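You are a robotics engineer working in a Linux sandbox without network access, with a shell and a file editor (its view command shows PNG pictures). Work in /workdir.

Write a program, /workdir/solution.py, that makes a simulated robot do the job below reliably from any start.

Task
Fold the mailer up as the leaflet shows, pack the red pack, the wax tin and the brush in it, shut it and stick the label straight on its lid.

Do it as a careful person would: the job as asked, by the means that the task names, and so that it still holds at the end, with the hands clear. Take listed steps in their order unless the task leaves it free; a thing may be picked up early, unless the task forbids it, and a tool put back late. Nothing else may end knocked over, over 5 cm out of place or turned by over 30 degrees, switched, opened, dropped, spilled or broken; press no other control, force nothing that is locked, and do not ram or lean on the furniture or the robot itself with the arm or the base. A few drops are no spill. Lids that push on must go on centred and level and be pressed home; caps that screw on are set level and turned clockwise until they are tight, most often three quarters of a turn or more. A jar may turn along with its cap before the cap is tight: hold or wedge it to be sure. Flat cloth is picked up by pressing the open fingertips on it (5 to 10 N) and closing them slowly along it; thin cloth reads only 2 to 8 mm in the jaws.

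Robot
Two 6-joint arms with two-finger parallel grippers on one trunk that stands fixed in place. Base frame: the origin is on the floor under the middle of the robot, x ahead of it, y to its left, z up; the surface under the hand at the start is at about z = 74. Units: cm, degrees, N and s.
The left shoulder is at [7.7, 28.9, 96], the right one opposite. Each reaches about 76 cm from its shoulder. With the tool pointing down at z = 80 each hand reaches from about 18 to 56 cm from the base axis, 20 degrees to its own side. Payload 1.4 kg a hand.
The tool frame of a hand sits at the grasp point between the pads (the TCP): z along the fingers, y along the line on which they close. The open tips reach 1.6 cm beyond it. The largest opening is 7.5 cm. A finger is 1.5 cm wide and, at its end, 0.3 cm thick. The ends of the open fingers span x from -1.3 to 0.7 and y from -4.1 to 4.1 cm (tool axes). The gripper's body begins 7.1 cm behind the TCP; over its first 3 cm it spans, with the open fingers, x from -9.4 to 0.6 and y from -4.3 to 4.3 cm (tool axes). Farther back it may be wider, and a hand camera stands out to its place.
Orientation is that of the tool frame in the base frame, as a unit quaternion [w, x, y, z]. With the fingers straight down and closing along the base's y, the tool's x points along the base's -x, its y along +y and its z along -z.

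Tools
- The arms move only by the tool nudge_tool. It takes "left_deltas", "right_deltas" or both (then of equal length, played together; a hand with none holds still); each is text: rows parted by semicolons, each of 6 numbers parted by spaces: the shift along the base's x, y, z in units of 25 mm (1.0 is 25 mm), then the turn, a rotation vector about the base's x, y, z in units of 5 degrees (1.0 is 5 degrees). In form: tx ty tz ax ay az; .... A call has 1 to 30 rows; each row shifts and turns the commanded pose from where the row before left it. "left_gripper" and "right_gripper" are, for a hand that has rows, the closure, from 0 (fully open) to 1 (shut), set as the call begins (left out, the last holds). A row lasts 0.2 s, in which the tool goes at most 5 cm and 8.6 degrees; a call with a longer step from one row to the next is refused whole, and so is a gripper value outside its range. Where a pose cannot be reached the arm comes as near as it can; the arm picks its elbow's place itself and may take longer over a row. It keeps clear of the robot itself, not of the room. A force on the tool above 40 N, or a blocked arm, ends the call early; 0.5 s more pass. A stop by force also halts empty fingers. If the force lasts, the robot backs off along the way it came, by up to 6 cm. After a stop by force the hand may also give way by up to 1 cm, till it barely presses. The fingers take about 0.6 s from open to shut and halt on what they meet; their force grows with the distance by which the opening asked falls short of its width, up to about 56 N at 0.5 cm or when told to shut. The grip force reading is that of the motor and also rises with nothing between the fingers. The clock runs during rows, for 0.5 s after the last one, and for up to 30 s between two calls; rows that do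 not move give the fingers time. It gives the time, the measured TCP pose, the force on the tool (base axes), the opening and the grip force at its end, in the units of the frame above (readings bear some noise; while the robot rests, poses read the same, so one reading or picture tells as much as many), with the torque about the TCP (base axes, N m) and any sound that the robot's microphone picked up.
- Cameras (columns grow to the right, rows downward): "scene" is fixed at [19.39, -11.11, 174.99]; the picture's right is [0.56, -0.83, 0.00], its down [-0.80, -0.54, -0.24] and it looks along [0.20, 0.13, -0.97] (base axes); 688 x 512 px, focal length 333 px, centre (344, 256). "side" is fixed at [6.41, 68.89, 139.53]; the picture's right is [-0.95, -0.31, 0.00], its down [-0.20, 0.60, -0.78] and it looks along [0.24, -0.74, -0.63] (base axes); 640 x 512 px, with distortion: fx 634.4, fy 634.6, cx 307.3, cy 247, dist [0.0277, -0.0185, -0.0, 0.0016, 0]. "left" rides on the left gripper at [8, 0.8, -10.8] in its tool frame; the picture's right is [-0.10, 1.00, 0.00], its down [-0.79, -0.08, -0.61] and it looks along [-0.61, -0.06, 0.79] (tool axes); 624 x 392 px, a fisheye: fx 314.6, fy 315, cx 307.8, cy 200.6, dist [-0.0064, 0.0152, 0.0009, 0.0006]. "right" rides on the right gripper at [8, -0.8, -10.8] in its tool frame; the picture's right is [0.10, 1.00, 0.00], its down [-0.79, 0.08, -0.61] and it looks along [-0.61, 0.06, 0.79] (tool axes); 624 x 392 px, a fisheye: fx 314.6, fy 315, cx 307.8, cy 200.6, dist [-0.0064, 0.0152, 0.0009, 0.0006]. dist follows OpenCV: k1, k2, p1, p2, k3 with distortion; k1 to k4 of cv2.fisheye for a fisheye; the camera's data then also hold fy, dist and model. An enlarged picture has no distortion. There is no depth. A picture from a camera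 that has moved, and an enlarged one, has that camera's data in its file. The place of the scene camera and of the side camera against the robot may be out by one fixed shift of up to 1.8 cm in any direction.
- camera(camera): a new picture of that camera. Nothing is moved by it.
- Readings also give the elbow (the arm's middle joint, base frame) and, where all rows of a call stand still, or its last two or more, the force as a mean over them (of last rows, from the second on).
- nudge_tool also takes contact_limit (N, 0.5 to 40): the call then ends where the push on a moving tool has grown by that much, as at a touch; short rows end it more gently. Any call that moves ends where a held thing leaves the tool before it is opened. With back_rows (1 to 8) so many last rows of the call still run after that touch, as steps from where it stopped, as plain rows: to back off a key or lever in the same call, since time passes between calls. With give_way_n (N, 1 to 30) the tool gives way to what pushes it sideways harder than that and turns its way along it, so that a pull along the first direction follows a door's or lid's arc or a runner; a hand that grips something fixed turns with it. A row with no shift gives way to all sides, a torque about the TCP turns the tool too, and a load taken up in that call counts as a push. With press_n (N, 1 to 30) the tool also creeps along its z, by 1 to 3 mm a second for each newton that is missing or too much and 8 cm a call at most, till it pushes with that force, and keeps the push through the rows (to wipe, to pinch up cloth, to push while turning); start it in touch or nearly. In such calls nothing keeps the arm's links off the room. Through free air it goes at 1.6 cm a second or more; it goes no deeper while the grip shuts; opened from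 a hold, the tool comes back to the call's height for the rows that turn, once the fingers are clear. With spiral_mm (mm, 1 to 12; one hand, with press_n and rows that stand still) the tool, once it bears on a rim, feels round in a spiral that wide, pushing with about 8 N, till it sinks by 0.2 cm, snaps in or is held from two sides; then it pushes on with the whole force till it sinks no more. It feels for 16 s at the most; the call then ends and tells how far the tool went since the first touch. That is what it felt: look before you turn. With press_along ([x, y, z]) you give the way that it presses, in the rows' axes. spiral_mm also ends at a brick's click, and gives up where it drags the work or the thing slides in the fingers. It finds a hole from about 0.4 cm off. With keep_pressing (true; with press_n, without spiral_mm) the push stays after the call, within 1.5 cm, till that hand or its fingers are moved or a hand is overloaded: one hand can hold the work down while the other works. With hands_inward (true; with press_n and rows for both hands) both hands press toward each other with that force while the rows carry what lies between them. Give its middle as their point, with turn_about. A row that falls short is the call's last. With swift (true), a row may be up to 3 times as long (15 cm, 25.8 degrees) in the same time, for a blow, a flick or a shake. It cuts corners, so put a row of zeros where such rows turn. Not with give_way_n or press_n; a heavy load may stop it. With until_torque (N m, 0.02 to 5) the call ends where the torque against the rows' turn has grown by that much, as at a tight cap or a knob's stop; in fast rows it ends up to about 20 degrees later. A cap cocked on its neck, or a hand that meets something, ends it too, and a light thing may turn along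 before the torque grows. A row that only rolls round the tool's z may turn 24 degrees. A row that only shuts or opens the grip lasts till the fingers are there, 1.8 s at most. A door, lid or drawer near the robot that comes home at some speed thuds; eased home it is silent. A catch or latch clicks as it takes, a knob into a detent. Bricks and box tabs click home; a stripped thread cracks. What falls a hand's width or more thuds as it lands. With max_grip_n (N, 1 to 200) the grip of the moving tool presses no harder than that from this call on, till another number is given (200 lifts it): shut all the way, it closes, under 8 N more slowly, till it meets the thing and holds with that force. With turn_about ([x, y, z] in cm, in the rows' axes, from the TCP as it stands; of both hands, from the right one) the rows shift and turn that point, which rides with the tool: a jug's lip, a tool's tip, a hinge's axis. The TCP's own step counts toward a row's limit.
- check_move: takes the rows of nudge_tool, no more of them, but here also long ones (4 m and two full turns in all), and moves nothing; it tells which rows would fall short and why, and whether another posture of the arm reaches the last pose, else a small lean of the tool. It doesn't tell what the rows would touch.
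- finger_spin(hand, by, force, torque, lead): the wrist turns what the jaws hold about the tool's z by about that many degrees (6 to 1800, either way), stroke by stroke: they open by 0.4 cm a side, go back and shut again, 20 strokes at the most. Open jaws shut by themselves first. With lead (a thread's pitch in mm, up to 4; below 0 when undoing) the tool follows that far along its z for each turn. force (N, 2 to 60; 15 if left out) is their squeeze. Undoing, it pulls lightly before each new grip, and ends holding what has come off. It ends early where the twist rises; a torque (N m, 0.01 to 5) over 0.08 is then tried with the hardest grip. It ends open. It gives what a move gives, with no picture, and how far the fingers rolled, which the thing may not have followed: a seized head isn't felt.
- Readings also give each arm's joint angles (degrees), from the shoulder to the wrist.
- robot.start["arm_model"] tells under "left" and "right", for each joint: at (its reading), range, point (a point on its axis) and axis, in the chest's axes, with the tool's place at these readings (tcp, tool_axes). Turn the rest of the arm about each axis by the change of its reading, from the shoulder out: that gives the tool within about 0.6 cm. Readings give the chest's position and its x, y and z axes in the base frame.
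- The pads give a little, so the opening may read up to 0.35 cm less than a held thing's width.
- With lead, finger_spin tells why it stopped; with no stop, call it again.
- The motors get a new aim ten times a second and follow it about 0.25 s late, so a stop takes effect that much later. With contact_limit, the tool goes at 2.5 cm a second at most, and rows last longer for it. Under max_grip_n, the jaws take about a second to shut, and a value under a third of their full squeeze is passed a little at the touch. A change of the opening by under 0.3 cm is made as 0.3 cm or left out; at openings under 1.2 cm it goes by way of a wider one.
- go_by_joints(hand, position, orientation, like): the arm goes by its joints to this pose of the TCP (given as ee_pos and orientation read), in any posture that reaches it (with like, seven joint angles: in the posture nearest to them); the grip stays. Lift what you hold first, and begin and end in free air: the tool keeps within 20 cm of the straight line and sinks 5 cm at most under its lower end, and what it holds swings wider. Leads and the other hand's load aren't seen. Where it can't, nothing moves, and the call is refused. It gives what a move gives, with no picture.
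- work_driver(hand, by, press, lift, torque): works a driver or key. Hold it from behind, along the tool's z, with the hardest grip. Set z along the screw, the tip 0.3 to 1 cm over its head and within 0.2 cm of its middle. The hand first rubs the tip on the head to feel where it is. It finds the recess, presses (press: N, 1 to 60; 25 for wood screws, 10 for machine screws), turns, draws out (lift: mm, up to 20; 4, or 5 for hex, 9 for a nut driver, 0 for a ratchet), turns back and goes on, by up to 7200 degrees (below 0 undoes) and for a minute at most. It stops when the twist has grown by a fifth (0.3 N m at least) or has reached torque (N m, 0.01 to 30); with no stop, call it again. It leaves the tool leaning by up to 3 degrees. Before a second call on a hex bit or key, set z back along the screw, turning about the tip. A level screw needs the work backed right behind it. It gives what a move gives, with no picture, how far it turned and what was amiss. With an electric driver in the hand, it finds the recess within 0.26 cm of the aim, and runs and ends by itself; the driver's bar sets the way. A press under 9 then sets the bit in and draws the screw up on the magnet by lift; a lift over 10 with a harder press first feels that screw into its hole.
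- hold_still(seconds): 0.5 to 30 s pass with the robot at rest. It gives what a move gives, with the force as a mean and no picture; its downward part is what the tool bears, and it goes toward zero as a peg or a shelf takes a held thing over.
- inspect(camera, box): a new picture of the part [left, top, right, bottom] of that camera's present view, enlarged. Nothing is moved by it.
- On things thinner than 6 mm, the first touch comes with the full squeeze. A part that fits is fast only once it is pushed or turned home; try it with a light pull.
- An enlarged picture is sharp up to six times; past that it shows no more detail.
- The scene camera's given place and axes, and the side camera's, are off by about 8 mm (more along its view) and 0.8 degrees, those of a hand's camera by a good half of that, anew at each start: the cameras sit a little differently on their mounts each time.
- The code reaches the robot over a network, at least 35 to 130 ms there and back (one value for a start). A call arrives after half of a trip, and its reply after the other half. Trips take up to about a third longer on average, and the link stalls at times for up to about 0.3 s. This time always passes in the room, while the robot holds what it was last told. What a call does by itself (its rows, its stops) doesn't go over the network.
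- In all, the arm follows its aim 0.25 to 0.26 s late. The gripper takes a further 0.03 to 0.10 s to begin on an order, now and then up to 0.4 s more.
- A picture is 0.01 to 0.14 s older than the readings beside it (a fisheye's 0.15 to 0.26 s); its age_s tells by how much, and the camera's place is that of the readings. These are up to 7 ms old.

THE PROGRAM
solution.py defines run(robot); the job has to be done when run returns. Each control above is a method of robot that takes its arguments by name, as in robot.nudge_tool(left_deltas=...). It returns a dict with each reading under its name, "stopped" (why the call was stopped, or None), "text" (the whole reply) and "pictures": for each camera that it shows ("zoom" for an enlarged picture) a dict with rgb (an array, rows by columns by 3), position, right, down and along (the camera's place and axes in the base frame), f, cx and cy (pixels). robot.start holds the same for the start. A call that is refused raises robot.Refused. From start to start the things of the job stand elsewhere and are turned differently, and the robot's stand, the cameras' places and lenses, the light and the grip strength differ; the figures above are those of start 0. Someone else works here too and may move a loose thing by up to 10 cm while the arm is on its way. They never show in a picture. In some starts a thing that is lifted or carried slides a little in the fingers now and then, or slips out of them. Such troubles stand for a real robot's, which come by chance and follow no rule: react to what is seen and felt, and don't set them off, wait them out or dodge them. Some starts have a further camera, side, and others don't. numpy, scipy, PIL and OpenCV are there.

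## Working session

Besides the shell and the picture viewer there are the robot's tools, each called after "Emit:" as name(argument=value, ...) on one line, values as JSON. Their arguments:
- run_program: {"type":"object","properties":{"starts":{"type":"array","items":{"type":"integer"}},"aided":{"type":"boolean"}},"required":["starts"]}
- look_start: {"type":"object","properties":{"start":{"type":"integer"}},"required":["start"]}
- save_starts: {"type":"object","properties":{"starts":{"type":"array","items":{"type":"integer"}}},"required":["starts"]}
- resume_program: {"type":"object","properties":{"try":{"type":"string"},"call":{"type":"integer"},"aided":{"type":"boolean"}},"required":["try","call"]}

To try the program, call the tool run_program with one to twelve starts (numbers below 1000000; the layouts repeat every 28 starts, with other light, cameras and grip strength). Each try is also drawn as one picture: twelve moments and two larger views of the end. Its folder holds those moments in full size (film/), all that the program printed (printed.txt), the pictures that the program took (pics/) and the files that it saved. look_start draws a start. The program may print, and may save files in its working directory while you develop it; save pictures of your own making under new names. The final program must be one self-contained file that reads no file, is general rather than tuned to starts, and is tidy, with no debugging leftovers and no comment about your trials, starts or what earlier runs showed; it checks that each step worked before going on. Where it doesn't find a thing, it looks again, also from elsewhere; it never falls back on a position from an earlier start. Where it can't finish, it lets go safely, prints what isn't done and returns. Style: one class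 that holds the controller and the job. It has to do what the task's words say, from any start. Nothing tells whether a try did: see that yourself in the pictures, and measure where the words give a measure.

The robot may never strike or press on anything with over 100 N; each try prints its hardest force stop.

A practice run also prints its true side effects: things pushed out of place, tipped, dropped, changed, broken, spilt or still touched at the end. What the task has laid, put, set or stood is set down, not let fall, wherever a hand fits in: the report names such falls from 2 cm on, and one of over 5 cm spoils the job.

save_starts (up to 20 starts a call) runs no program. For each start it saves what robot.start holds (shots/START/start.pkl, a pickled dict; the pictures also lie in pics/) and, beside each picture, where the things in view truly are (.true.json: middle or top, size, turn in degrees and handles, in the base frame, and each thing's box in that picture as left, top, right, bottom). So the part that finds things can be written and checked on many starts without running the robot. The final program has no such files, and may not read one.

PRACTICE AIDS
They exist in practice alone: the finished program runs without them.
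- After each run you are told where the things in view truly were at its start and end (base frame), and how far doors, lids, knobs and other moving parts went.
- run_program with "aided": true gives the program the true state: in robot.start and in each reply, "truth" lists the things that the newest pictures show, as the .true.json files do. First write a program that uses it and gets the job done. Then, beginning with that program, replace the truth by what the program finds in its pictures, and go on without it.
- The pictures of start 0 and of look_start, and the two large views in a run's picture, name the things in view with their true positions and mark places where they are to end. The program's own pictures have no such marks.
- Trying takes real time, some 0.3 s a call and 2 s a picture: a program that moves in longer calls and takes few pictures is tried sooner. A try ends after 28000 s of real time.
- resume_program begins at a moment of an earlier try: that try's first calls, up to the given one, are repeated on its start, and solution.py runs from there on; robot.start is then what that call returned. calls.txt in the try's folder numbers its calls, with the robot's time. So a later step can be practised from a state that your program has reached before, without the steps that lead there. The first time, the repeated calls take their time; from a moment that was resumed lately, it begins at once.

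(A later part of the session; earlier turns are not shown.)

Emit:
run_program(starts=[3,4,5,6,7,9,10,11,14,15,16,19], aided=true)

```text
start 3: the program ran to its end; ended at 1363 s after 817 calls; force stops 0; side effects: none; picture: runs/132_start3/film.png
truly, at the start (base frame, cm): mailer middle [42.1, 8.6, 74.2], turned -94.0 degrees; red pack middle [34.1, -25.9, 74.8], turned -70.0 degrees; mailer inside top [42.5, 8.6, 74.3], turned -94.0 degrees; wax tin middle [60.7, -16.7, 74.8], turned -27.0 degrees; brush middle [45.8, -23.2, 74.9], turned 109.0 degrees; label middle [43.4, 37.8, 81.5], turned -65.0 degrees; mailer front wall middle [33.3, 9.3, 74.2], turned to 0.0 degrees (shut 90.0, open 0.0); mailer left front ear middle [34.3, 21.2, 74.2], turned to -0.0 degrees (shut 90.0, open 0.0); mailer right inner wall middle [40.6, -11.2, 74.2], turned to 0.0 degrees (shut 90.0, open 0.0); mailer right front ear middle [32.5, -2.7, 74.2], turned to -0.0 degrees (shut 90.0, open 0.0); mailer right wall top middle [40.8, -7.8, 74.2], turned to 0.0 degrees (shut 90.0, open 0.0); mailer right outer wall middle [41.1, -4.3, 74.2], turned to -0.0 degrees (shut 90.0, open 0.0); mailer left outer wall middle [43.1, 21.6, 74.2], turned to -0.0 degrees (shut 90.0, open 0.0); mailer left wall top middle [43.3, 25.1, 74.2], turned to 0.0 degrees (shut 90.0, open 0.0); mailer left inner wall middle [43.6, 28.5, 74.2], turned to 0.0 degrees (shut 90.0, open 0.0); mailer right back ear middle [49.8, -4.0, 74.1], turned to 0.0 degrees (shut 90.0, open 0.0)
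truly, at the end (base frame, cm): mailer middle [41.6, -5.7, 74.1], turned -87.0 degrees; red pack middle [41.6, -0.5, 75.1], turned -85.0 degrees; mailer inside top [42.0, -5.7, 74.3], turned -87.0 degrees; wax tin middle [41.8, -5.4, 75.1], turned -47.0 degrees; label middle [41.6, -5.7, 80.4], turned -86.0 degrees; label feeder middle [47.1, 39.5, 77.7], turned -65.0 degrees; mailer right wall top middle [42.1, -15.2, 80.5], turned to 81.5 degrees (shut 90.0, open 0.0); mailer right front ear middle [38.9, -15.3, 77.2], turned to 89.5 degrees (shut 90.0, open 0.0); mailer right outer wall middle [42.1, -15.5, 77.3], turned to 89.6 degrees (shut 90.0, open 0.0); mailer right inner wall middle [42.1, -14.8, 77.5], turned to 97.8 degrees (shut 90.0, open 0.0); mailer right lid wing middle [42.1, -13.8, 78.0], turned to 103.3 degrees (shut 90.0, open 0.0); mailer right back ear middle [45.2, -15.0, 77.1], turned to 89.5 degrees (shut 90.0, open 0.0); mailer lid middle [41.6, -5.7, 80.2], turned to 91.2 degrees (shut 90.0, open 0.0); mailer front wall middle [35.9, -6.0, 77.3], turned to 89.2 degrees (shut 90.0, open 0.0); mailer tuck flap middle [36.2, -5.9, 77.2], turned to 88.4 degrees (shut 90.0, open 0.0); mailer left wall top middle [41.1, 3.8, 80.5], turned to 80.9 degrees (shut 90.0, open 0.0)
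truly, parts that move: mailer front wall turns from 90 (shut) to 0 (open) degrees: 0 at the start, 0 to 145 on the way, 89.2 at the end; mailer left front ear turns from 90 (shut) to 0 (open) degrees: -0 at the start, -23.6 to 172 on the way, 89.5 at the end; mailer right inner wall turns from 90 (shut) to 0 (open) degrees: 0 at the start, 0 to 110.3 on the way, 97.8 at the end; mailer right front ear turns from 90 (shut) to 0 (open) degrees: -0 at the start, -23.6 to 172 on the way, 89.5 at the end; mailer right wall top turns from 90 (shut) to 0 (open) degrees: 0 at the start, 0 to 99.4 on the way, 81.5 at the end; mailer right outer wall turns from 90 (shut) to 0 (open) degrees: -0 at the start, -0 to 90.4 on the way, 89.6 at the end; mailer left outer wall turns from 90 (shut) to 0 (open) degrees: -0 at the start, -0 to 90.4 on the way, 89.6 at the end; mailer left wall top turns from 90 (shut) to 0 (open) degrees: 0 at the start, 0 to 98.4 on the way, 80.9 at the end
817 1500
{'nudge_tool': 1243.8, 'camera': 120.6, 'tr': 4, 'inspect': 21.5, 'go_by_joints': 35.7} 54

start 4: the program ran to its end; ended at 1365 s after 831 calls; force stops 1, the hardest at 40 N; side effects: none; picture: runs/132_start4/film.png
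truly, at the start (base frame, cm): mailer middle [38.9, 7.8, 74.1], turned -74.0 degrees; red pack middle [50.3, -21.3, 74.8], turned -92.0 degrees; mailer inside top [39.3, 7.9, 74.3], turned -74.0 degrees; wax tin middle [29.3, -23.0, 74.8], turned 146.0 degrees; brush middle [60.6, -28.9, 74.9], turned 119.0 degrees; label middle [44.7, 39.6, 81.5], turned -124.0 degrees; mailer front wall middle [30.4, 5.4, 74.1], turned to 0.0 degrees (shut 90.0, open 0.0); mailer left front ear middle [27.3, 16.9, 74.1], turned to -0.0 degrees (shut 90.0, open 0.0); mailer left outer wall middle [35.3, 20.3, 74.1], turned to -0.0 degrees (shut 90.0, open 0.0); mailer left wall top middle [34.4, 23.6, 74.1], turned to 0.0 degrees (shut 90.0, open 0.0); mailer back wall middle [47.4, 10.2, 74.1], turned to -0.0 degrees (shut 90.0, open 0.0); mailer left inner wall middle [33.5, 26.9, 74.1], turned to 0.0 degrees (shut 90.0, open 0.0); mailer left back ear middle [43.9, 21.7, 74.1], turned to 0.0 degrees (shut 90.0, open 0.0); mailer right front ear middle [33.8, -6.1, 74.1], turned to -0.0 degrees (shut 90.0, open 0.0); mailer right outer wall middle [42.4, -4.7, 74.1], turned to -0.0 degrees (shut 90.0, open 0.0); mailer right wall top middle [43.4, -8.1, 74.1], turned to 0.0 degrees (shut 90.0, open 0.0)
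truly, at the end (base frame, cm): mailer middle [42.9, -5.0, 74.1], turned -116.0 degrees; red pack middle [45.6, -0.3, 75.1], turned -114.0 degrees; mailer inside top [43.2, -5.2, 74.3], turned -116.0 degrees; wax tin middle [43.8, -4.9, 75.1], turned 47.0 degrees; brush middle [40.9, -9.5, 75.2], turned 64.0 degrees; label middle [43.3, -5.2, 80.4], turned -115.0 degrees; label feeder middle [48.1, 37.3, 77.7], turned -124.0 degrees; mailer right wall top middle [38.8, -13.6, 80.5], turned to 88.4 degrees (shut 90.0, open 0.0); mailer right outer wall middle [38.6, -13.9, 77.3], turned to 89.6 degrees (shut 90.0, open 0.0); mailer right back ear middle [41.6, -14.9, 77.1], turned to 89.5 degrees (shut 90.0, open 0.0); mailer right inner wall middle [38.9, -13.2, 77.4], turned to 91.0 degrees (shut 90.0, open 0.0); mailer right lid wing middle [39.4, -12.4, 78.0], turned to 103.2 degrees (shut 90.0, open 0.0); mailer right front ear middle [35.9, -12.2, 77.2], turned to 89.6 degrees (shut 90.0, open 0.0); mailer lid middle [42.9, -5.0, 80.2], turned to 91.2 degrees (shut 90.0, open 0.0); mailer back wall middle [47.9, -7.4, 77.3], turned to 91.2 degrees (shut 90.0, open 0.0); mailer left front ear middle [44.1, 5.0, 77.2], turned to 89.9 degrees (shut 90.0, open 0.0)
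truly, parts that move: mailer front wall turns from 90 (shut) to 0 (open) degrees: 0 at the start, 0 to 150.1 on the way, 89.2 at the end; mailer left front ear turns from 90 (shut) to 0 (open) degrees: -0 at the start, -34.7 to 172 on the way, 89.9 at the end; mailer left outer wall turns from 90 (shut) to 0 (open) degrees: -0 at the start, -0 to 90.5 on the way, 89.6 at the end; mailer left wall top turns from 90 (shut) to 0 (open) degrees: 0 at the start, 0 to 99.4 on the way, 90.2 at the end; mailer back wall turns from 90 (shut) to 0 (open) degrees: -0 at the start, -0.1 to 91.2 on the way, 91.2 at the end; mailer left inner wall turns from 90 (shut) to 0 (open) degrees: 0 at the start, 0 to 100.1 on the way, 89.1 at the end; mailer left back ear turns from 90 (shut) to 0 (open) degrees: 0 at the start, 0 to 170.6 on the way, 89.8 at the end; mailer right front ear turns from 90 (shut) to 0 (open) degrees: -0 at the start, -34.7 to 172 on the way, 89.6 at the end
831 1543
{'nudge_tool': 1278.0, 'camera': 113.9, 'tr': 2, 'inspect': 25.6, 'go_by_joints': 45.0} 57

start 5: the program ran to its end; ended at 1383 s after 840 calls; force stops 0; side effects: none; picture: runs/132_start5/film.png
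truly, at the start (base frame, cm): mailer middle [29.3, 11.1, 74.1], turned -94.0 degrees; red pack middle [28.3, -23.1, 74.8], turned 91.0 degrees; mailer inside top [29.7, 11.1, 74.3], turned -94.0 degrees; wax tin middle [39.1, -20.2, 74.8], turned -173.0 degrees; brush middle [51.8, -11.4, 74.9], turned 115.0 degrees; label middle [34.2, 45.2, 81.5], turned -87.0 degrees; mailer left outer wall middle [30.1, 24.1, 74.1], turned to -0.0 degrees (shut 90.0, open 0.0); mailer front wall middle [20.5, 11.7, 74.1], turned to 0.0 degrees (shut 90.0, open 0.0); mailer back wall middle [38.1, 10.6, 74.1], turned to -0.0 degrees (shut 90.0, open 0.0); mailer left front ear middle [21.4, 23.7, 74.1], turned to -0.0 degrees (shut 90.0, open 0.0); mailer left back ear middle [38.7, 22.5, 74.1], turned to 0.0 degrees (shut 90.0, open 0.0); mailer left wall top middle [30.3, 27.6, 74.1], turned to 0.0 degrees (shut 90.0, open 0.0); mailer left inner wall middle [30.6, 31.0, 74.1], turned to 0.0 degrees (shut 90.0, open 0.0); mailer right outer wall middle [28.5, -1.8, 74.1], turned to -0.0 degrees (shut 90.0, open 0.0); mailer lid middle [46.7, 10.0, 74.1], turned to -0.0 degrees (shut 90.0, open 0.0); mailer left lid wing middle [47.4, 21.0, 74.1], turned to 0.0 degrees (shut 90.0, open 0.0)
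truly, at the end (base frame, cm): mailer middle [44.2, -6.7, 74.1], turned -112.0 degrees; red pack middle [45.6, -1.6, 75.1], turned 70.0 degrees; mailer inside top [44.6, -6.9, 74.3], turned -112.0 degrees; wax tin middle [44.3, -6.4, 75.1], turned 125.0 degrees; brush middle [41.7, -11.0, 75.2], turned 68.0 degrees; label middle [44.6, -6.9, 80.4], turned -111.0 degrees; label feeder middle [38.2, 45.4, 77.7], turned -87.0 degrees; mailer right wall top middle [40.7, -15.6, 80.4], turned to 93.2 degrees (shut 90.0, open 0.0); mailer right outer wall middle [40.6, -15.9, 77.3], turned to 89.6 degrees (shut 90.0, open 0.0); mailer right back ear middle [43.6, -16.7, 77.1], turned to 89.5 degrees (shut 90.0, open 0.0); mailer right inner wall middle [40.9, -15.2, 77.3], turned to 86.2 degrees (shut 90.0, open 0.0); mailer right front ear middle [37.8, -14.4, 77.2], turned to 89.8 degrees (shut 90.0, open 0.0); mailer right lid wing middle [41.3, -14.3, 78.0], turned to 103.2 degrees (shut 90.0, open 0.0); mailer lid middle [44.3, -6.7, 80.2], turned to 91.2 degrees (shut 90.0, open 0.0); mailer back wall middle [49.4, -8.8, 77.3], turned to 91.2 degrees (shut 90.0, open 0.0); mailer tuck flap middle [39.2, -4.7, 77.2], turned to 88.4 degrees (shut 90.0, open 0.0)
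truly, parts that move: mailer left outer wall turns from 90 (shut) to 0 (open) degrees: -0 at the start, -0 to 90.5 on the way, 89.6 at the end; mailer front wall turns from 90 (shut) to 0 (open) degrees: 0 at the start, 0 to 145.7 on the way, 89.2 at the end; mailer back wall turns from 90 (shut) to 0 (open) degrees: -0 at the start, -0 to 91.2 on the way, 91.2 at the end; mailer left front ear turns from 90 (shut) to 0 (open) degrees: -0 at the start, -25.5 to 172 on the way, 89.9 at the end; mailer left back ear turns from 90 (shut) to 0 (open) degrees: 0 at the start, 0 to 169.7 on the way, 89.5 at the end; mailer left wall top turns from 90 (shut) to 0 (open) degrees: 0 at the start, 0 to 99.6 on the way, 88 at the end; mailer left inner wall turns from 90 (shut) to 0 (open) degrees: 0 at the start, 0 to 99.9 on the way, 91.3 at the end; mailer right outer wall turns from 90 (shut) to 0 (open) degrees: -0 at the start, -0 to 90.5 on the way, 89.6 at the end
840 1500
{'nudge_tool': 1251.0, 'camera': 115.0, 'inspect': 20.6, 'go_by_joints': 35.4, 'tr': 1} 59

start 6: the program ran to its end; ended at 1302 s after 716 calls; force stops 0; side effects: none; picture: runs/132_start6/film.png
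truly, at the start (base frame, cm): mailer middle [43.1, 3.5, 74.1], turned -115.0 degrees; red pack middle [37.4, -36.6, 74.8], turned -68.0 degrees; mailer inside top [43.4, 3.3, 74.3], turned -115.0 degrees; wax tin middle [61.2, -28.1, 74.8], turned -71.0 degrees; brush middle [52.3, -29.5, 74.9], turned -58.0 degrees; label middle [54.4, 32.4, 81.5], turned -73.0 degrees; mailer front wall middle [35.1, 7.2, 74.1], turned to 0.0 degrees (shut 90.0, open 0.0); mailer right inner wall middle [34.7, -14.6, 74.1], turned to 0.0 degrees (shut 90.0, open 0.0); mailer left front ear middle [40.2, 18.0, 74.1], turned to -0.0 degrees (shut 90.0, open 0.0); mailer right wall top middle [36.2, -11.5, 74.1], turned to 0.0 degrees (shut 90.0, open 0.0); mailer right front ear middle [30.2, -3.8, 74.1], turned to -0.0 degrees (shut 90.0, open 0.0); mailer right outer wall middle [37.6, -8.3, 74.1], turned to -0.0 degrees (shut 90.0, open 0.0); mailer left outer wall middle [48.5, 15.3, 74.1], turned to -0.0 degrees (shut 90.0, open 0.0); mailer right back ear middle [45.9, -11.0, 74.1], turned to 0.0 degrees (shut 90.0, open 0.0); mailer left wall top middle [50.0, 18.4, 74.1], turned to 0.0 degrees (shut 90.0, open 0.0); mailer back wall middle [51.1, -0.2, 74.1], turned to -0.0 degrees (shut 90.0, open 0.0)
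truly, at the end (base frame, cm): mailer middle [38.0, -3.6, 74.1], turned -90.0 degrees; red pack middle [38.5, 1.6, 75.1], turned -90.0 degrees; mailer inside top [38.4, -3.6, 74.3], turned -90.0 degrees; wax tin middle [39.0, -3.2, 75.1], turned -71.0 degrees; brush middle [38.3, -8.4, 75.2], turned -91.0 degrees; label middle [54.4, 32.4, 81.5], turned -73.0 degrees; mailer right lid wing middle [43.7, -14.6, 86.0], turned to 0.1 degrees (shut 90.0, open 0.0); mailer right wall top middle [38.0, -13.2, 80.5], turned to 81.5 degrees (shut 90.0, open 0.0); label feeder middle [58.3, 33.6, 77.7], turned -73.0 degrees; mailer right front ear middle [34.8, -13.2, 77.2], turned to 89.5 degrees (shut 90.0, open 0.0); mailer right outer wall middle [38.0, -13.5, 77.3], turned to 89.6 degrees (shut 90.0, open 0.0); mailer right inner wall middle [38.0, -12.8, 77.5], turned to 97.8 degrees (shut 90.0, open 0.0); mailer right back ear middle [41.1, -13.1, 77.2], turned to 89.5 degrees (shut 90.0, open 0.0); mailer left lid wing middle [41.3, 4.5, 86.0], turned to 103.4 degrees (shut 90.0, open 0.0); mailer tuck flap middle [43.7, -3.6, 94.2], turned to 0.1 degrees (shut 90.0, open 0.0); mailer left wall top middle [37.9, 5.9, 80.5], turned to 80.8 degrees (shut 90.0, open 0.0)
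truly, parts that move: mailer front wall turns from 90 (shut) to 0 (open) degrees: 0 at the start, 0 to 148.3 on the way, 89.5 at the end; mailer right inner wall turns from 90 (shut) to 0 (open) degrees: 0 at the start, 0 to 100.5 on the way, 97.8 at the end; mailer left front ear turns from 90 (shut) to 0 (open) degrees: -0 at the start, -33.7 to 172 on the way, 89.5 at the end; mailer right wall top turns from 90 (shut) to 0 (open) degrees: 0 at the start, -0.1 to 99.6 on the way, 81.5 at the end; mailer right front ear turns from 90 (shut) to 0 (open) degrees: -0 at the start, -33.7 to 172 on the way, 89.5 at the end; mailer right outer wall turns from 90 (shut) to 0 (open) degrees: -0 at the start, -0 to 90.5 on the way, 89.6 at the end; mailer left outer wall turns from 90 (shut) to 0 (open) degrees: -0 at the start, -0 to 90.5 on the way, 89.6 at the end; mailer right back ear turns from 90 (shut) to 0 (open) degrees: 0 at the start, 0 to 170.8 on the way, 89.5 at the end
Stopped: the left lid wing is not folded. Not done: shutting it, labelling it.
716 1354
{'nudge_tool': 1132.7, 'camera': 95.4, 'tr': 3, 'inspect': 20.1, 'go_by_joints': 38.9} 46

start 7: the program ran to its end; ended at 1299 s after 765 calls; force stops 0; side effects: none; picture: runs/132_start7/film.png
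truly, at the start (base frame, cm): mailer middle [27.3, 12.0, 74.1], turned -69.0 degrees; red pack middle [26.2, -17.8, 74.8], turned -140.0 degrees; mailer inside top [27.7, 12.1, 74.3], turned -69.0 degrees; wax tin middle [46.0, -5.3, 74.8], turned 56.0 degrees; brush middle [37.7, -17.4, 74.9], turned -37.0 degrees; label middle [43.2, 36.7, 81.5], turned -67.0 degrees; mailer right front ear middle [23.5, -2.3, 74.1], turned to -0.0 degrees (shut 90.0, open 0.0); mailer right wall top middle [33.2, -3.4, 74.1], turned to 0.0 degrees (shut 90.0, open 0.0); mailer right outer wall middle [31.9, -0.2, 74.1], turned to -0.0 degrees (shut 90.0, open 0.0); mailer right inner wall middle [34.4, -6.6, 74.1], turned to 0.0 degrees (shut 90.0, open 0.0); mailer back wall middle [35.5, 15.1, 74.1], turned to -0.0 degrees (shut 90.0, open 0.0); mailer right back ear middle [39.7, 3.9, 74.1], turned to 0.0 degrees (shut 90.0, open 0.0); mailer front wall middle [19.1, 8.8, 74.1], turned to 0.0 degrees (shut 90.0, open 0.0); mailer left outer wall middle [22.6, 24.1, 74.1], turned to -0.0 degrees (shut 90.0, open 0.0); mailer left back ear middle [31.1, 26.3, 74.1], turned to 0.0 degrees (shut 90.0, open 0.0); mailer left wall top middle [21.4, 27.4, 74.1], turned to 0.0 degrees (shut 90.0, open 0.0)
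truly, at the end (base frame, cm): mailer middle [41.5, -5.5, 74.1], turned -88.0 degrees; mailer inside top [41.9, -5.4, 74.3], turned -88.0 degrees; wax tin middle [42.2, -5.0, 75.1], turned 4.0 degrees; brush middle [41.5, -10.4, 75.2], turned -87.0 degrees; label middle [42.4, -5.5, 80.4], turned -86.0 degrees; label feeder middle [46.9, 38.3, 77.7], turned -67.0 degrees; mailer right wall top middle [41.9, -15.0, 80.5], turned to 86.5 degrees (shut 90.0, open 0.0); mailer right front ear middle [38.7, -15.1, 77.2], turned to 89.5 degrees (shut 90.0, open 0.0); mailer right outer wall middle [41.9, -15.3, 77.3], turned to 89.6 degrees (shut 90.0, open 0.0); mailer right inner wall middle [41.8, -14.6, 77.4], turned to 92.8 degrees (shut 90.0, open 0.0); mailer right lid wing middle [41.9, -13.6, 78.0], turned to 103.3 degrees (shut 90.0, open 0.0); mailer right back ear middle [44.9, -14.9, 77.1], turned to 89.5 degrees (shut 90.0, open 0.0); mailer lid middle [41.6, -5.5, 80.2], turned to 91.2 degrees (shut 90.0, open 0.0); mailer front wall middle [35.8, -5.7, 77.3], turned to 89.2 degrees (shut 90.0, open 0.0); mailer tuck flap middle [36.1, -5.6, 77.2], turned to 88.4 degrees (shut 90.0, open 0.0); mailer left wall top middle [41.2, 4.1, 80.5], turned to 80.7 degrees (shut 90.0, open 0.0)
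truly, parts that move: mailer right front ear turns from 90 (shut) to 0 (open) degrees: -0 at the start, -20 to 172 on the way, 89.5 at the end; mailer right wall top turns from 90 (shut) to 0 (open) degrees: 0 at the start, 0 to 99.2 on the way, 86.5 at the end; mailer right outer wall turns from 90 (shut) to 0 (open) degrees: -0 at the start, -0 to 90.5 on the way, 89.6 at the end; mailer right inner wall turns from 90 (shut) to 0 (open) degrees: 0 at the start, 0 to 105 on the way, 92.8 at the end; mailer back wall turns from 90 (shut) to 0 (open) degrees: -0 at the start, -0 to 91.2 on the way, 91.2 at the end; mailer right back ear turns from 90 (shut) to 0 (open) degrees: 0 at the start, 0 to 167.9 on the way, 89.5 at the end; mailer front wall turns from 90 (shut) to 0 (open) degrees: 0 at the start, 0 to 143.7 on the way, 89.2 at the end; mailer left outer wall turns from 90 (shut) to 0 (open) degrees: -0 at the start, -0 to 90.4 on the way, 89.6 at the end
765 1435
{'nudge_tool': 1192.0, 'camera': 109.9, 'inspect': 21.2, 'go_by_joints': 37.0} 57

start 9: the program ran to its end; ended at 1579 s after 942 calls; force stops 0; side effects: none; picture: runs/132_start9/film.png
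truly, at the start (base frame, cm): mailer middle [28.1, 9.2, 74.1], turned -63.0 degrees; red pack middle [43.7, -18.5, 74.8], turned -157.0 degrees; mailer inside top [28.5, 9.4, 74.3], turned -63.0 degrees; wax tin middle [27.8, -25.0, 74.8], turned -5.0 degrees; brush middle [49.6, -28.5, 74.9], turned -167.0 degrees; label middle [25.2, 37.0, 81.5], turned -70.0 degrees; mailer back wall middle [36.0, 13.2, 74.1], turned to -0.0 degrees (shut 90.0, open 0.0); mailer right inner wall middle [37.0, -8.6, 74.1], turned to 0.0 degrees (shut 90.0, open 0.0); mailer right wall top middle [35.5, -5.5, 74.1], turned to 0.0 degrees (shut 90.0, open 0.0); mailer right front ear middle [25.7, -5.4, 74.1], turned to -0.0 degrees (shut 90.0, open 0.0); mailer right outer wall middle [33.9, -2.4, 74.1], turned to -0.0 degrees (shut 90.0, open 0.0); mailer left back ear middle [30.5, 23.8, 74.1], turned to 0.0 degrees (shut 90.0, open 0.0); mailer front wall middle [20.3, 5.3, 74.1], turned to 0.0 degrees (shut 90.0, open 0.0); mailer right back ear middle [41.2, 2.4, 74.1], turned to 0.0 degrees (shut 90.0, open 0.0); mailer left outer wall middle [22.3, 20.9, 74.1], turned to -0.0 degrees (shut 90.0, open 0.0); mailer lid middle [43.7, 17.0, 74.1], turned to -0.0 degrees (shut 90.0, open 0.0)
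truly, at the end (base frame, cm): mailer middle [41.5, -6.9, 74.1], turned -89.0 degrees; red pack middle [41.6, -1.6, 75.1], turned -89.0 degrees; mailer inside top [41.9, -6.9, 74.3], turned -89.0 degrees; wax tin middle [42.2, -6.5, 75.1], turned -64.0 degrees; brush middle [41.3, -11.7, 75.2], turned -90.0 degrees; label middle [25.2, 37.0, 81.5], turned -70.0 degrees; label feeder middle [29.0, 38.4, 77.7], turned -70.0 degrees; mailer right wall top middle [41.6, -16.4, 80.5], turned to 85.4 degrees (shut 90.0, open 0.0); mailer right front ear middle [38.4, -16.4, 77.2], turned to 89.5 degrees (shut 90.0, open 0.0); mailer right outer wall middle [41.6, -16.7, 77.3], turned to 89.6 degrees (shut 90.0, open 0.0); mailer right inner wall middle [41.6, -16.0, 77.4], turned to 93.9 degrees (shut 90.0, open 0.0); mailer right lid wing middle [41.7, -15.0, 78.0], turned to 103.3 degrees (shut 90.0, open 0.0); mailer right back ear middle [44.7, -16.3, 77.1], turned to 89.5 degrees (shut 90.0, open 0.0); mailer lid middle [41.5, -6.9, 80.2], turned to 91.4 degrees (shut 90.0, open 0.0); mailer front wall middle [35.8, -6.9, 77.3], turned to 89.3 degrees (shut 90.0, open 0.0); mailer tuck flap middle [36.1, -6.9, 77.2], turned to 88.2 degrees (shut 90.0, open 0.0)
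truly, parts that move: mailer back wall turns from 90 (shut) to 0 (open) degrees: -0 at the start, -0 to 92.2 on the way, 91.2 at the end; mailer right inner wall turns from 90 (shut) to 0 (open) degrees: 0 at the start, -0.2 to 96.2 on the way, 93.9 at the end; mailer right wall top turns from 90 (shut) to 0 (open) degrees: 0 at the start, 0 to 99.5 on the way, 85.4 at the end; mailer right front ear turns from 90 (shut) to 0 (open) degrees: -0 at the start, -18.3 to 172 on the way, 89.5 at the end; mailer right outer wall turns from 90 (shut) to 0 (open) degrees: -0 at the start, -0.1 to 90.5 on the way, 89.6 at the end; mailer left back ear turns from 90 (shut) to 0 (open) degrees: 0 at the start, 0 to 171.7 on the way, 89.5 at the end; mailer front wall turns from 90 (shut) to 0 (open) degrees: 0 at the start, 0 to 143.1 on the way, 89.3 at the end; mailer right back ear turns from 90 (shut) to 0 (open) degrees: 0 at the start, 0 to 171.4 on the way, 89.5 at the end
Stopped: the label cannot be reached. Not done: labelling it.
942 1652
{'nudge_tool': 1358.2, 'camera': 127.9, 'inspect': 25.3, 'go_by_joints': 52.7, 'tr': 4} 64

start 10: the program ran to its end; ended at 1295 s after 758 calls; force stops 0; side effects: none; picture: runs/132_start10/film.png
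truly, at the start (base frame, cm): mailer middle [37.6, 3.1, 74.1], turned -97.0 degrees; red pack middle [46.6, -30.0, 74.8], turned 35.0 degrees; mailer inside top [38.0, 3.0, 74.3], turned -97.0 degrees; wax tin middle [57.7, -20.4, 74.8], turned 163.0 degrees; brush middle [27.5, -32.6, 74.9], turned 102.0 degrees; label middle [33.6, 40.3, 81.5], turned -107.0 degrees; mailer front wall middle [28.9, 4.1, 74.1], turned to 0.0 degrees (shut 90.0, open 0.0); mailer right inner wall middle [35.2, -16.7, 74.1], turned to 0.0 degrees (shut 90.0, open 0.0); mailer left front ear middle [30.4, 16.0, 74.1], turned to -0.0 degrees (shut 90.0, open 0.0); mailer right wall top middle [35.6, -13.3, 74.1], turned to 0.0 degrees (shut 90.0, open 0.0); mailer left outer wall middle [39.1, 16.0, 74.1], turned to -0.0 degrees (shut 90.0, open 0.0); mailer right outer wall middle [36.0, -9.8, 74.1], turned to -0.0 degrees (shut 90.0, open 0.0); mailer left wall top middle [39.6, 19.4, 74.1], turned to 0.0 degrees (shut 90.0, open 0.0); mailer right front ear middle [27.5, -7.8, 74.1], turned to -0.0 degrees (shut 90.0, open 0.0); mailer back wall middle [46.3, 2.0, 74.1], turned to -0.0 degrees (shut 90.0, open 0.0); mailer left back ear middle [47.6, 13.9, 74.1], turned to 0.0 degrees (shut 90.0, open 0.0)
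truly, at the end (base frame, cm): mailer middle [43.3, -6.2, 74.1], turned -104.0 degrees; mailer inside top [43.7, -6.3, 74.3], turned -104.0 degrees; wax tin middle [44.1, -6.3, 75.1], turned 149.0 degrees; brush middle [41.9, -11.2, 75.2], turned 75.0 degrees; label middle [43.8, -6.3, 80.4], turned -104.0 degrees; label feeder middle [37.5, 39.1, 77.7], turned -107.0 degrees; mailer right wall top middle [41.0, -15.4, 80.4], turned to 91.0 degrees (shut 90.0, open 0.0); mailer right outer wall middle [40.9, -15.8, 77.3], turned to 89.6 degrees (shut 90.0, open 0.0); mailer right front ear middle [37.9, -14.6, 77.2], turned to 89.6 degrees (shut 90.0, open 0.0); mailer right inner wall middle [41.1, -15.1, 77.3], turned to 88.3 degrees (shut 90.0, open 0.0); mailer right back ear middle [44.0, -16.2, 77.1], turned to 89.5 degrees (shut 90.0, open 0.0); mailer right lid wing middle [41.4, -14.1, 78.0], turned to 103.2 degrees (shut 90.0, open 0.0); mailer lid middle [43.4, -6.2, 80.2], turned to 91.2 degrees (shut 90.0, open 0.0); mailer front wall middle [37.8, -4.8, 77.3], turned to 89.2 degrees (shut 90.0, open 0.0); mailer tuck flap middle [38.1, -4.9, 77.2], turned to 88.4 degrees (shut 90.0, open 0.0); mailer back wall middle [48.8, -7.6, 77.3], turned to 91.2 degrees (shut 90.0, open 0.0)
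truly, parts that move: mailer front wall turns from 90 (shut) to 0 (open) degrees: 0 at the start, 0 to 144.9 on the way, 89.2 at the end; mailer right inner wall turns from 90 (shut) to 0 (open) degrees: 0 at the start, 0 to 99.8 on the way, 88.3 at the end; mailer left front ear turns from 90 (shut) to 0 (open) degrees: -0 at the start, -23.2 to 172 on the way, 89.5 at the end; mailer right wall top turns from 90 (shut) to 0 (open) degrees: 0 at the start, 0 to 99.2 on the way, 91 at the end; mailer left outer wall turns from 90 (shut) to 0 (open) degrees: -0 at the start, -0 to 90.4 on the way, 89.6 at the end; mailer right outer wall turns from 90 (shut) to 0 (open) degrees: -0 at the start, -0 to 90.5 on the way, 89.6 at the end; mailer left wall top turns from 90 (shut) to 0 (open) degrees: 0 at the start, 0 to 99 on the way, 91.6 at the end; mailer right front ear turns from 90 (shut) to 0 (open) degrees: -0 at the start, -23.2 to 172 on the way, 89.6 at the end
758 1442
{'nudge_tool': 1185.1, 'camera': 120.8, 'inspect': 25.6, 'go_by_joints': 37.9} 51

start 11: the program ran to its end; ended at 1460 s after 801 calls; force stops 0; side effects: so tin was dropped, not set down; wax tin was let fall 13 cm into its place; picture: runs/132_start11/film.png
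truly, at the start (base frame, cm): mailer middle [40.7, 4.3, 74.1], turned -89.0 degrees; red pack middle [36.5, -25.7, 74.8], turned -16.0 degrees; mailer inside top [41.1, 4.3, 74.3], turned -89.0 degrees; wax tin middle [55.3, -17.1, 74.8], turned 142.0 degrees; brush middle [45.2, -26.0, 74.9], turned 73.0 degrees; label middle [39.4, 39.2, 81.5], turned -87.0 degrees; mailer right inner wall middle [40.9, -15.6, 74.1], turned to 0.0 degrees (shut 90.0, open 0.0); mailer left front ear middle [31.9, 16.2, 74.1], turned to -0.0 degrees (shut 90.0, open 0.0); mailer front wall middle [31.9, 4.2, 74.1], turned to 0.0 degrees (shut 90.0, open 0.0); mailer right wall top middle [40.8, -12.2, 74.1], turned to 0.0 degrees (shut 90.0, open 0.0); mailer right outer wall middle [40.8, -8.7, 74.1], turned to -0.0 degrees (shut 90.0, open 0.0); mailer right front ear middle [32.1, -7.8, 74.1], turned to -0.0 degrees (shut 90.0, open 0.0); mailer left outer wall middle [40.5, 17.3, 74.1], turned to -0.0 degrees (shut 90.0, open 0.0); mailer left wall top middle [40.5, 20.8, 74.1], turned to 0.0 degrees (shut 90.0, open 0.0); mailer left inner wall middle [40.5, 24.2, 74.1], turned to 0.0 degrees (shut 90.0, open 0.0); mailer right back ear middle [49.5, -7.6, 74.1], turned to 0.0 degrees (shut 90.0, open 0.0)
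truly, at the end (base frame, cm): mailer middle [39.5, -4.5, 74.1], turned -94.0 degrees; red pack middle [39.9, -0.4, 75.1], turned -91.0 degrees; mailer inside top [39.9, -4.6, 74.3], turned -94.0 degrees; wax tin middle [55.1, -28.5, 76.5], turned 160.0 degrees; brush middle [63.8, -41.9, 74.9], turned 79.0 degrees; label middle [39.4, 39.2, 81.5], turned -87.0 degrees; label feeder middle [43.4, 39.3, 77.7], turned -87.0 degrees; mailer right lid wing middle [44.6, -15.9, 86.0], turned to -0.1 degrees (shut 90.0, open 0.0); mailer right wall top middle [38.9, -14.0, 80.5], turned to 79.9 degrees (shut 90.0, open 0.0); mailer right outer wall middle [38.8, -14.4, 77.3], turned to 89.6 degrees (shut 90.0, open 0.0); mailer right front ear middle [35.7, -13.8, 77.2], turned to 89.6 degrees (shut 90.0, open 0.0); mailer right inner wall middle [38.9, -13.6, 77.5], turned to 99.4 degrees (shut 90.0, open 0.0); mailer right back ear middle [42.0, -14.2, 77.2], turned to 89.5 degrees (shut 90.0, open 0.0); mailer tuck flap middle [45.5, -4.9, 94.2], turned to 0.0 degrees (shut 90.0, open 0.0); mailer left lid wing middle [46.1, 6.1, 86.0], turned to 0.1 degrees (shut 90.0, open 0.0); mailer lid middle [45.3, -4.9, 85.9], turned to -0.0 degrees (shut 90.0, open 0.0)
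truly, parts that move: mailer right inner wall turns from 90 (shut) to 0 (open) degrees: 0 at the start, 0 to 110.2 on the way, 99.4 at the end; mailer left front ear turns from 90 (shut) to 0 (open) degrees: -0 at the start, -14.3 to 172 on the way, 89.5 at the end; mailer front wall turns from 90 (shut) to 0 (open) degrees: 0 at the start, 0 to 141.8 on the way, 89.1 at the end; mailer right wall top turns from 90 (shut) to 0 (open) degrees: 0 at the start, 0 to 90.9 on the way, 79.9 at the end; mailer right outer wall turns from 90 (shut) to 0 (open) degrees: -0 at the start, -0 to 90.6 on the way, 89.6 at the end; mailer right front ear turns from 90 (shut) to 0 (open) degrees: -0 at the start, -14.3 to 172 on the way, 89.6 at the end; mailer left outer wall turns from 90 (shut) to 0 (open) degrees: -0 at the start, -0 to 90.5 on the way, 89.6 at the end; mailer left wall top turns from 90 (shut) to 0 (open) degrees: 0 at the start, 0 to 98.5 on the way, 86 at the end
Stopped: the wax tin was not found. Not done: packing it, shutting it, labelling it.
801 1369
{'nudge_tool': 1105.9, 'camera': 140.5, 'tr': 5, 'inspect': 16.6, 'go_by_joints': 37.5} 55

start 14: the program ran to its end; ended at 1570 s after 953 calls; force stops 0; side effects: none; picture: runs/132_start14/film.png
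truly, at the start (base frame, cm): mailer middle [27.2, 16.4, 74.1], turned -111.0 degrees; red pack middle [52.1, -19.0, 74.8], turned 16.0 degrees; mailer inside top [27.6, 16.3, 74.3], turned -111.0 degrees; wax tin middle [34.4, -13.0, 74.8], turned -175.0 degrees; brush middle [42.8, -9.8, 74.9], turned -169.0 degrees; label middle [32.1, 49.1, 81.5], turned -57.0 degrees; mailer right back ear middle [31.1, 2.2, 74.1], turned to 0.0 degrees (shut 90.0, open 0.0); mailer right lid wing middle [39.7, 0.0, 74.1], turned to 0.0 degrees (shut 90.0, open 0.0); mailer right inner wall middle [20.2, -2.2, 74.1], turned to 0.0 degrees (shut 90.0, open 0.0); mailer right wall top middle [21.4, 1.0, 74.1], turned to 0.0 degrees (shut 90.0, open 0.0); mailer right outer wall middle [22.7, 4.3, 74.1], turned to -0.0 degrees (shut 90.0, open 0.0); mailer back wall middle [35.5, 13.3, 74.1], turned to -0.0 degrees (shut 90.0, open 0.0); mailer front wall middle [19.0, 19.5, 74.1], turned to 0.0 degrees (shut 90.0, open 0.0); mailer left outer wall middle [31.8, 28.6, 74.1], turned to -0.0 degrees (shut 90.0, open 0.0); mailer left back ear middle [39.5, 24.6, 74.1], turned to 0.0 degrees (shut 90.0, open 0.0); mailer left front ear middle [23.3, 30.7, 74.1], turned to -0.0 degrees (shut 90.0, open 0.0)
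truly, at the end (base frame, cm): mailer middle [41.6, -5.3, 74.1], turned -90.0 degrees; red pack middle [41.7, 0.0, 75.1], turned 90.0 degrees; mailer inside top [42.0, -5.3, 74.3], turned -90.0 degrees; wax tin middle [42.1, -4.7, 75.1], turned 115.0 degrees; brush middle [41.3, -10.1, 75.2], turned 90.0 degrees; label middle [42.5, -5.9, 80.4], turned -89.0 degrees; label feeder middle [35.5, 51.2, 77.7], turned -57.0 degrees; mailer right wall top middle [41.6, -14.8, 80.5], turned to 81.0 degrees (shut 90.0, open 0.0); mailer right front ear middle [38.4, -14.8, 77.2], turned to 89.5 degrees (shut 90.0, open 0.0); mailer right outer wall middle [41.6, -15.1, 77.3], turned to 89.6 degrees (shut 90.0, open 0.0); mailer right inner wall middle [41.6, -14.4, 77.5], turned to 98.3 degrees (shut 90.0, open 0.0); mailer right lid wing middle [41.7, -13.4, 78.0], turned to 103.3 degrees (shut 90.0, open 0.0); mailer right back ear middle [44.7, -14.8, 77.1], turned to 89.5 degrees (shut 90.0, open 0.0); mailer lid middle [41.6, -5.3, 80.2], turned to 91.2 degrees (shut 90.0, open 0.0); mailer front wall middle [35.9, -5.3, 77.3], turned to 89.2 degrees (shut 90.0, open 0.0); mailer tuck flap middle [36.2, -5.3, 77.2], turned to 88.4 degrees (shut 90.0, open 0.0)
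truly, parts that move: mailer right back ear turns from 90 (shut) to 0 (open) degrees: 0 at the start, -0.1 to 170.7 on the way, 89.5 at the end; mailer right lid wing turns from 90 (shut) to 0 (open) degrees: 0 at the start, -2.1 to 172 on the way, 103.3 at the end; mailer right inner wall turns from 90 (shut) to 0 (open) degrees: 0 at the start, 0 to 106.8 on the way, 98.3 at the end; mailer right wall top turns from 90 (shut) to 0 (open) degrees: 0 at the start, 0 to 99.5 on the way, 81 at the end; mailer right outer wall turns from 90 (shut) to 0 (open) degrees: -0 at the start, -0 to 90.4 on the way, 89.6 at the end; mailer back wall turns from 90 (shut) to 0 (open) degrees: -0 at the start, -0.1 to 91.2 on the way, 91.2 at the end; mailer front wall turns from 90 (shut) to 0 (open) degrees: 0 at the start, 0 to 147.7 on the way, 89.2 at the end; mailer left outer wall turns from 90 (shut) to 0 (open) degrees: -0 at the start, -0.1 to 90.4 on the way, 89.6 at the end
953 1705
{'nudge_tool': 1401.4, 'camera': 129.3, 'tr': 1, 'inspect': 28.1, 'go_by_joints': 47.7} 75

start 15: the program ran to its end; ended at 1300 s after 754 calls; force stops 0; side effects: none; picture: runs/132_start15/film.png
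truly, at the start (base frame, cm): mailer middle [33.9, -0.5, 74.1], turned -86.0 degrees; red pack middle [43.0, -28.2, 74.8], turned 28.0 degrees; mailer inside top [34.3, -0.4, 74.3], turned -86.0 degrees; wax tin middle [50.8, -22.3, 74.8], turned -81.0 degrees; brush middle [60.4, -20.0, 74.9], turned 155.0 degrees; label middle [42.4, 31.6, 81.5], turned -95.0 degrees; mailer front wall middle [25.1, -1.0, 74.1], turned to 0.0 degrees (shut 90.0, open 0.0); mailer left front ear middle [24.5, 10.9, 74.1], turned to -0.0 degrees (shut 90.0, open 0.0); mailer left outer wall middle [33.0, 12.5, 74.1], turned to -0.0 degrees (shut 90.0, open 0.0); mailer left wall top middle [32.8, 16.0, 74.1], turned to 0.0 degrees (shut 90.0, open 0.0); mailer right front ear middle [26.0, -13.0, 74.1], turned to -0.0 degrees (shut 90.0, open 0.0); mailer right wall top middle [35.0, -16.9, 74.1], turned to 0.0 degrees (shut 90.0, open 0.0); mailer right inner wall middle [35.2, -20.3, 74.1], turned to 0.0 degrees (shut 90.0, open 0.0); mailer right outer wall middle [34.7, -13.4, 74.1], turned to -0.0 degrees (shut 90.0, open 0.0); mailer back wall middle [42.7, 0.1, 74.1], turned to -0.0 degrees (shut 90.0, open 0.0); mailer left inner wall middle [32.6, 19.4, 74.1], turned to 0.0 degrees (shut 90.0, open 0.0)
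truly, at the end (base frame, cm): mailer middle [40.5, -6.4, 74.1], turned -92.0 degrees; red pack middle [41.0, -1.1, 75.1], turned 89.0 degrees; mailer inside top [40.9, -6.4, 74.3], turned -92.0 degrees; wax tin middle [41.3, -5.9, 75.1], turned -86.0 degrees; brush middle [40.7, -11.2, 75.2], turned 88.0 degrees; label middle [40.4, -6.6, 80.4], turned -92.0 degrees; label feeder middle [46.4, 31.3, 77.7], turned -96.0 degrees; mailer right wall top middle [40.3, -15.9, 80.5], turned to 79.8 degrees (shut 90.0, open 0.0); mailer right front ear middle [37.1, -15.8, 77.2], turned to 89.5 degrees (shut 90.0, open 0.0); mailer right outer wall middle [40.2, -16.3, 77.3], turned to 89.6 degrees (shut 90.0, open 0.0); mailer right inner wall middle [40.3, -15.5, 77.5], turned to 99.4 degrees (shut 90.0, open 0.0); mailer right lid wing middle [40.4, -14.6, 78.0], turned to 103.3 degrees (shut 90.0, open 0.0); mailer right back ear middle [43.3, -16.0, 77.1], turned to 89.5 degrees (shut 90.0, open 0.0); mailer lid middle [40.6, -6.4, 80.2], turned to 91.2 degrees (shut 90.0, open 0.0); mailer front wall middle [34.8, -6.2, 77.3], turned to 89.2 degrees (shut 90.0, open 0.0); mailer tuck flap middle [35.1, -6.2, 77.2], turned to 88.4 degrees (shut 90.0, open 0.0)
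truly, parts that move: mailer front wall turns from 90 (shut) to 0 (open) degrees: 0 at the start, 0 to 140.8 on the way, 89.2 at the end; mailer left front ear turns from 90 (shut) to 0 (open) degrees: -0 at the start, -12.3 to 172 on the way, 89.5 at the end; mailer left outer wall turns from 90 (shut) to 0 (open) degrees: -0 at the start, -0 to 90.4 on the way, 89.6 at the end; mailer left wall top turns from 90 (shut) to 0 (open) degrees: 0 at the start, 0 to 99.6 on the way, 80.4 at the end; mailer right front ear turns from 90 (shut) to 0 (open) degrees: -0 at the start, -12.3 to 172 on the way, 89.5 at the end; mailer right wall top turns from 90 (shut) to 0 (open) degrees: 0 at the start, 0 to 88 on the way, 79.8 at the end; mailer right inner wall turns from 90 (shut) to 0 (open) degrees: 0 at the start, 0 to 108 on the way, 99.4 at the end; mailer right outer wall turns from 90 (shut) to 0 (open) degrees: -0 at the start, -0.1 to 90.4 on the way, 89.6 at the end
754 1450
{'nudge_tool': 1203.8, 'camera': 118.0, 'inspect': 23.5, 'go_by_joints': 37.8} 53

start 16: the program ran to its end; ended at 1506 s after 914 calls; force stops 0; side effects: none; picture: runs/132_start16/film.png
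truly, at the start (base frame, cm): mailer middle [37.0, -2.8, 74.1], turned -85.0 degrees; red pack middle [53.8, -33.6, 74.8], turned -20.0 degrees; mailer inside top [37.4, -2.7, 74.3], turned -85.0 degrees; wax tin middle [41.9, -31.0, 74.8], turned -118.0 degrees; brush middle [43.6, -39.8, 74.9], turned 23.0 degrees; label middle [43.7, 33.6, 81.5], turned -69.0 degrees; mailer right inner wall middle [38.7, -22.6, 74.1], turned to 0.0 degrees (shut 90.0, open 0.0); mailer right wall top middle [38.4, -19.2, 74.1], turned to 0.0 degrees (shut 90.0, open 0.0); mailer right outer wall middle [38.1, -15.7, 74.1], turned to -0.0 degrees (shut 90.0, open 0.0); mailer left front ear middle [27.3, 8.4, 74.1], turned to -0.0 degrees (shut 90.0, open 0.0); mailer right front ear middle [29.4, -15.5, 74.1], turned to -0.0 degrees (shut 90.0, open 0.0); mailer front wall middle [28.2, -3.6, 74.1], turned to 0.0 degrees (shut 90.0, open 0.0); mailer left outer wall middle [35.8, 10.2, 74.1], turned to -0.0 degrees (shut 90.0, open 0.0); mailer right back ear middle [46.7, -14.0, 74.1], turned to 0.0 degrees (shut 90.0, open 0.0); mailer left wall top middle [35.5, 13.6, 74.1], turned to 0.0 degrees (shut 90.0, open 0.0); mailer left inner wall middle [35.2, 17.1, 74.1], turned to 0.0 degrees (shut 90.0, open 0.0)
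truly, at the end (base frame, cm): mailer middle [41.4, -3.7, 74.1], turned -89.0 degrees; mailer inside top [41.8, -3.7, 74.3], turned -89.0 degrees; wax tin middle [41.6, -3.1, 75.1], turned -104.0 degrees; brush middle [41.6, -8.5, 75.2], turned 92.0 degrees; label middle [41.3, -3.4, 80.4], turned -88.0 degrees; label feeder middle [47.5, 35.0, 77.7], turned -69.0 degrees; mailer right wall top middle [41.7, -13.2, 80.5], turned to 85.9 degrees (shut 90.0, open 0.0); mailer right front ear middle [38.5, -13.3, 77.2], turned to 89.5 degrees (shut 90.0, open 0.0); mailer right outer wall middle [41.7, -13.5, 77.3], turned to 89.6 degrees (shut 90.0, open 0.0); mailer right inner wall middle [41.6, -12.8, 77.4], turned to 93.5 degrees (shut 90.0, open 0.0); mailer right lid wing middle [41.7, -11.8, 78.0], turned to 103.2 degrees (shut 90.0, open 0.0); mailer right back ear middle [44.7, -13.1, 77.1], turned to 89.5 degrees (shut 90.0, open 0.0); mailer left wall top middle [41.2, 5.9, 80.5], turned to 80.0 degrees (shut 90.0, open 0.0); mailer left front ear middle [38.0, 5.8, 77.2], turned to 89.5 degrees (shut 90.0, open 0.0); mailer lid middle [41.4, -3.7, 80.2], turned to 91.2 degrees (shut 90.0, open 0.0); mailer left outer wall middle [41.2, 6.2, 77.3], turned to 89.6 degrees (shut 90.0, open 0.0)
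truly, parts that move: mailer right inner wall turns from 90 (shut) to 0 (open) degrees: 0 at the start, 0 to 104.6 on the way, 93.5 at the end; mailer right wall top turns from 90 (shut) to 0 (open) degrees: 0 at the start, 0 to 98.7 on the way, 85.9 at the end; mailer right outer wall turns from 90 (shut) to 0 (open) degrees: -0 at the start, -0 to 90.5 on the way, 89.6 at the end; mailer left front ear turns from 90 (shut) to 0 (open) degrees: -0 at the start, -48.4 to 172 on the way, 89.5 at the end; mailer right front ear turns from 90 (shut) to 0 (open) degrees: -0 at the start, -48.4 to 172 on the way, 89.5 at the end; mailer front wall turns from 90 (shut) to 0 (open) degrees: 0 at the start, 0 to 152 on the way, 89.2 at the end; mailer left outer wall turns from 90 (shut) to 0 (open) degrees: -0 at the start, -0 to 90.4 on the way, 89.6 at the end; mailer right back ear turns from 90 (shut) to 0 (open) degrees: 0 at the start, 0 to 169.9 on the way, 89.5 at the end
914 1679
{'nudge_tool': 1398.2, 'camera': 126.7, 'inspect': 28.3, 'go_by_joints': 45.4, 'tr': 1} 62

start 19: the program ran to its end; ended at 1519 s after 890 calls; force stops 0; side effects: none; picture: runs/132_start19/film.png
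truly, at the start (base frame, cm): mailer middle [30.0, 9.5, 74.1], turned -110.0 degrees; red pack middle [18.6, -20.8, 74.8], turned -38.0 degrees; mailer inside top [30.4, 9.4, 74.3], turned -110.0 degrees; wax tin middle [48.4, -14.6, 74.8], turned -97.0 degrees; brush middle [33.6, -24.1, 74.9], turned -30.0 degrees; label middle [26.1, 44.2, 81.5], turned -85.0 degrees; mailer left outer wall middle [34.5, 21.8, 74.1], turned to -0.0 degrees (shut 90.0, open 0.0); mailer left back ear middle [42.3, 17.8, 74.1], turned to 0.0 degrees (shut 90.0, open 0.0); mailer left wall top middle [35.7, 25.0, 74.1], turned to 0.0 degrees (shut 90.0, open 0.0); mailer right wall top middle [24.4, -6.0, 74.1], turned to 0.0 degrees (shut 90.0, open 0.0); mailer left inner wall middle [36.9, 28.2, 74.1], turned to 0.0 degrees (shut 90.0, open 0.0); mailer right inner wall middle [23.2, -9.2, 74.1], turned to 0.0 degrees (shut 90.0, open 0.0); mailer back wall middle [38.3, 6.5, 74.1], turned to -0.0 degrees (shut 90.0, open 0.0); mailer left front ear middle [26.0, 23.8, 74.1], turned to -0.0 degrees (shut 90.0, open 0.0); mailer right outer wall middle [25.6, -2.7, 74.1], turned to -0.0 degrees (shut 90.0, open 0.0); mailer right back ear middle [34.1, -4.7, 74.1], turned to 0.0 degrees (shut 90.0, open 0.0)
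truly, at the end (base frame, cm): mailer middle [44.6, -6.8, 74.1], turned -113.0 degrees; red pack middle [46.6, -2.2, 75.1], turned -115.0 degrees; mailer inside top [44.9, -6.9, 74.3], turned -113.0 degrees; wax tin middle [44.9, -6.8, 75.1], turned -129.0 degrees; brush middle [42.7, -11.5, 75.2], turned -114.0 degrees; label middle [44.4, -6.6, 80.4], turned -111.0 degrees; label feeder middle [30.1, 44.6, 77.7], turned -85.0 degrees; mailer right wall top middle [40.8, -15.5, 80.5], turned to 88.2 degrees (shut 90.0, open 0.0); mailer right outer wall middle [40.7, -15.8, 77.3], turned to 89.6 degrees (shut 90.0, open 0.0); mailer right back ear middle [43.7, -16.7, 77.1], turned to 89.5 degrees (shut 90.0, open 0.0); mailer right inner wall middle [41.0, -15.2, 77.4], turned to 91.1 degrees (shut 90.0, open 0.0); mailer right front ear middle [37.9, -14.3, 77.2], turned to 89.6 degrees (shut 90.0, open 0.0); mailer right lid wing middle [41.5, -14.3, 78.0], turned to 103.2 degrees (shut 90.0, open 0.0); mailer lid middle [44.6, -6.8, 80.2], turned to 91.2 degrees (shut 90.0, open 0.0); mailer back wall middle [49.7, -8.9, 77.3], turned to 91.2 degrees (shut 90.0, open 0.0); mailer tuck flap middle [39.6, -4.6, 77.2], turned to 88.4 degrees (shut 90.0, open 0.0)
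truly, parts that move: mailer left outer wall turns from 90 (shut) to 0 (open) degrees: -0 at the start, -0 to 90.4 on the way, 89.6 at the end; mailer left back ear turns from 90 (shut) to 0 (open) degrees: 0 at the start, 0 to 172 on the way, 89.5 at the end; mailer left wall top turns from 90 (shut) to 0 (open) degrees: 0 at the start, 0 to 99.6 on the way, 90.7 at the end; mailer right wall top turns from 90 (shut) to 0 (open) degrees: 0 at the start, 0 to 99.5 on the way, 88.2 at the end; mailer left inner wall turns from 90 (shut) to 0 (open) degrees: 0 at the start, 0 to 105.1 on the way, 88.6 at the end; mailer right inner wall turns from 90 (shut) to 0 (open) degrees: 0 at the start, 0 to 97.3 on the way, 91.1 at the end; mailer back wall turns from 90 (shut) to 0 (open) degrees: -0 at the start, -0 to 91.2 on the way, 91.2 at the end; mailer left front ear turns from 90 (shut) to 0 (open) degrees: -0 at the start, -25.2 to 172 on the way, 89.5 at the end
890 1656
{'nudge_tool': 1371.2, 'camera': 131.7, 'inspect': 26.4, 'go_by_joints': 44.0} 65
```

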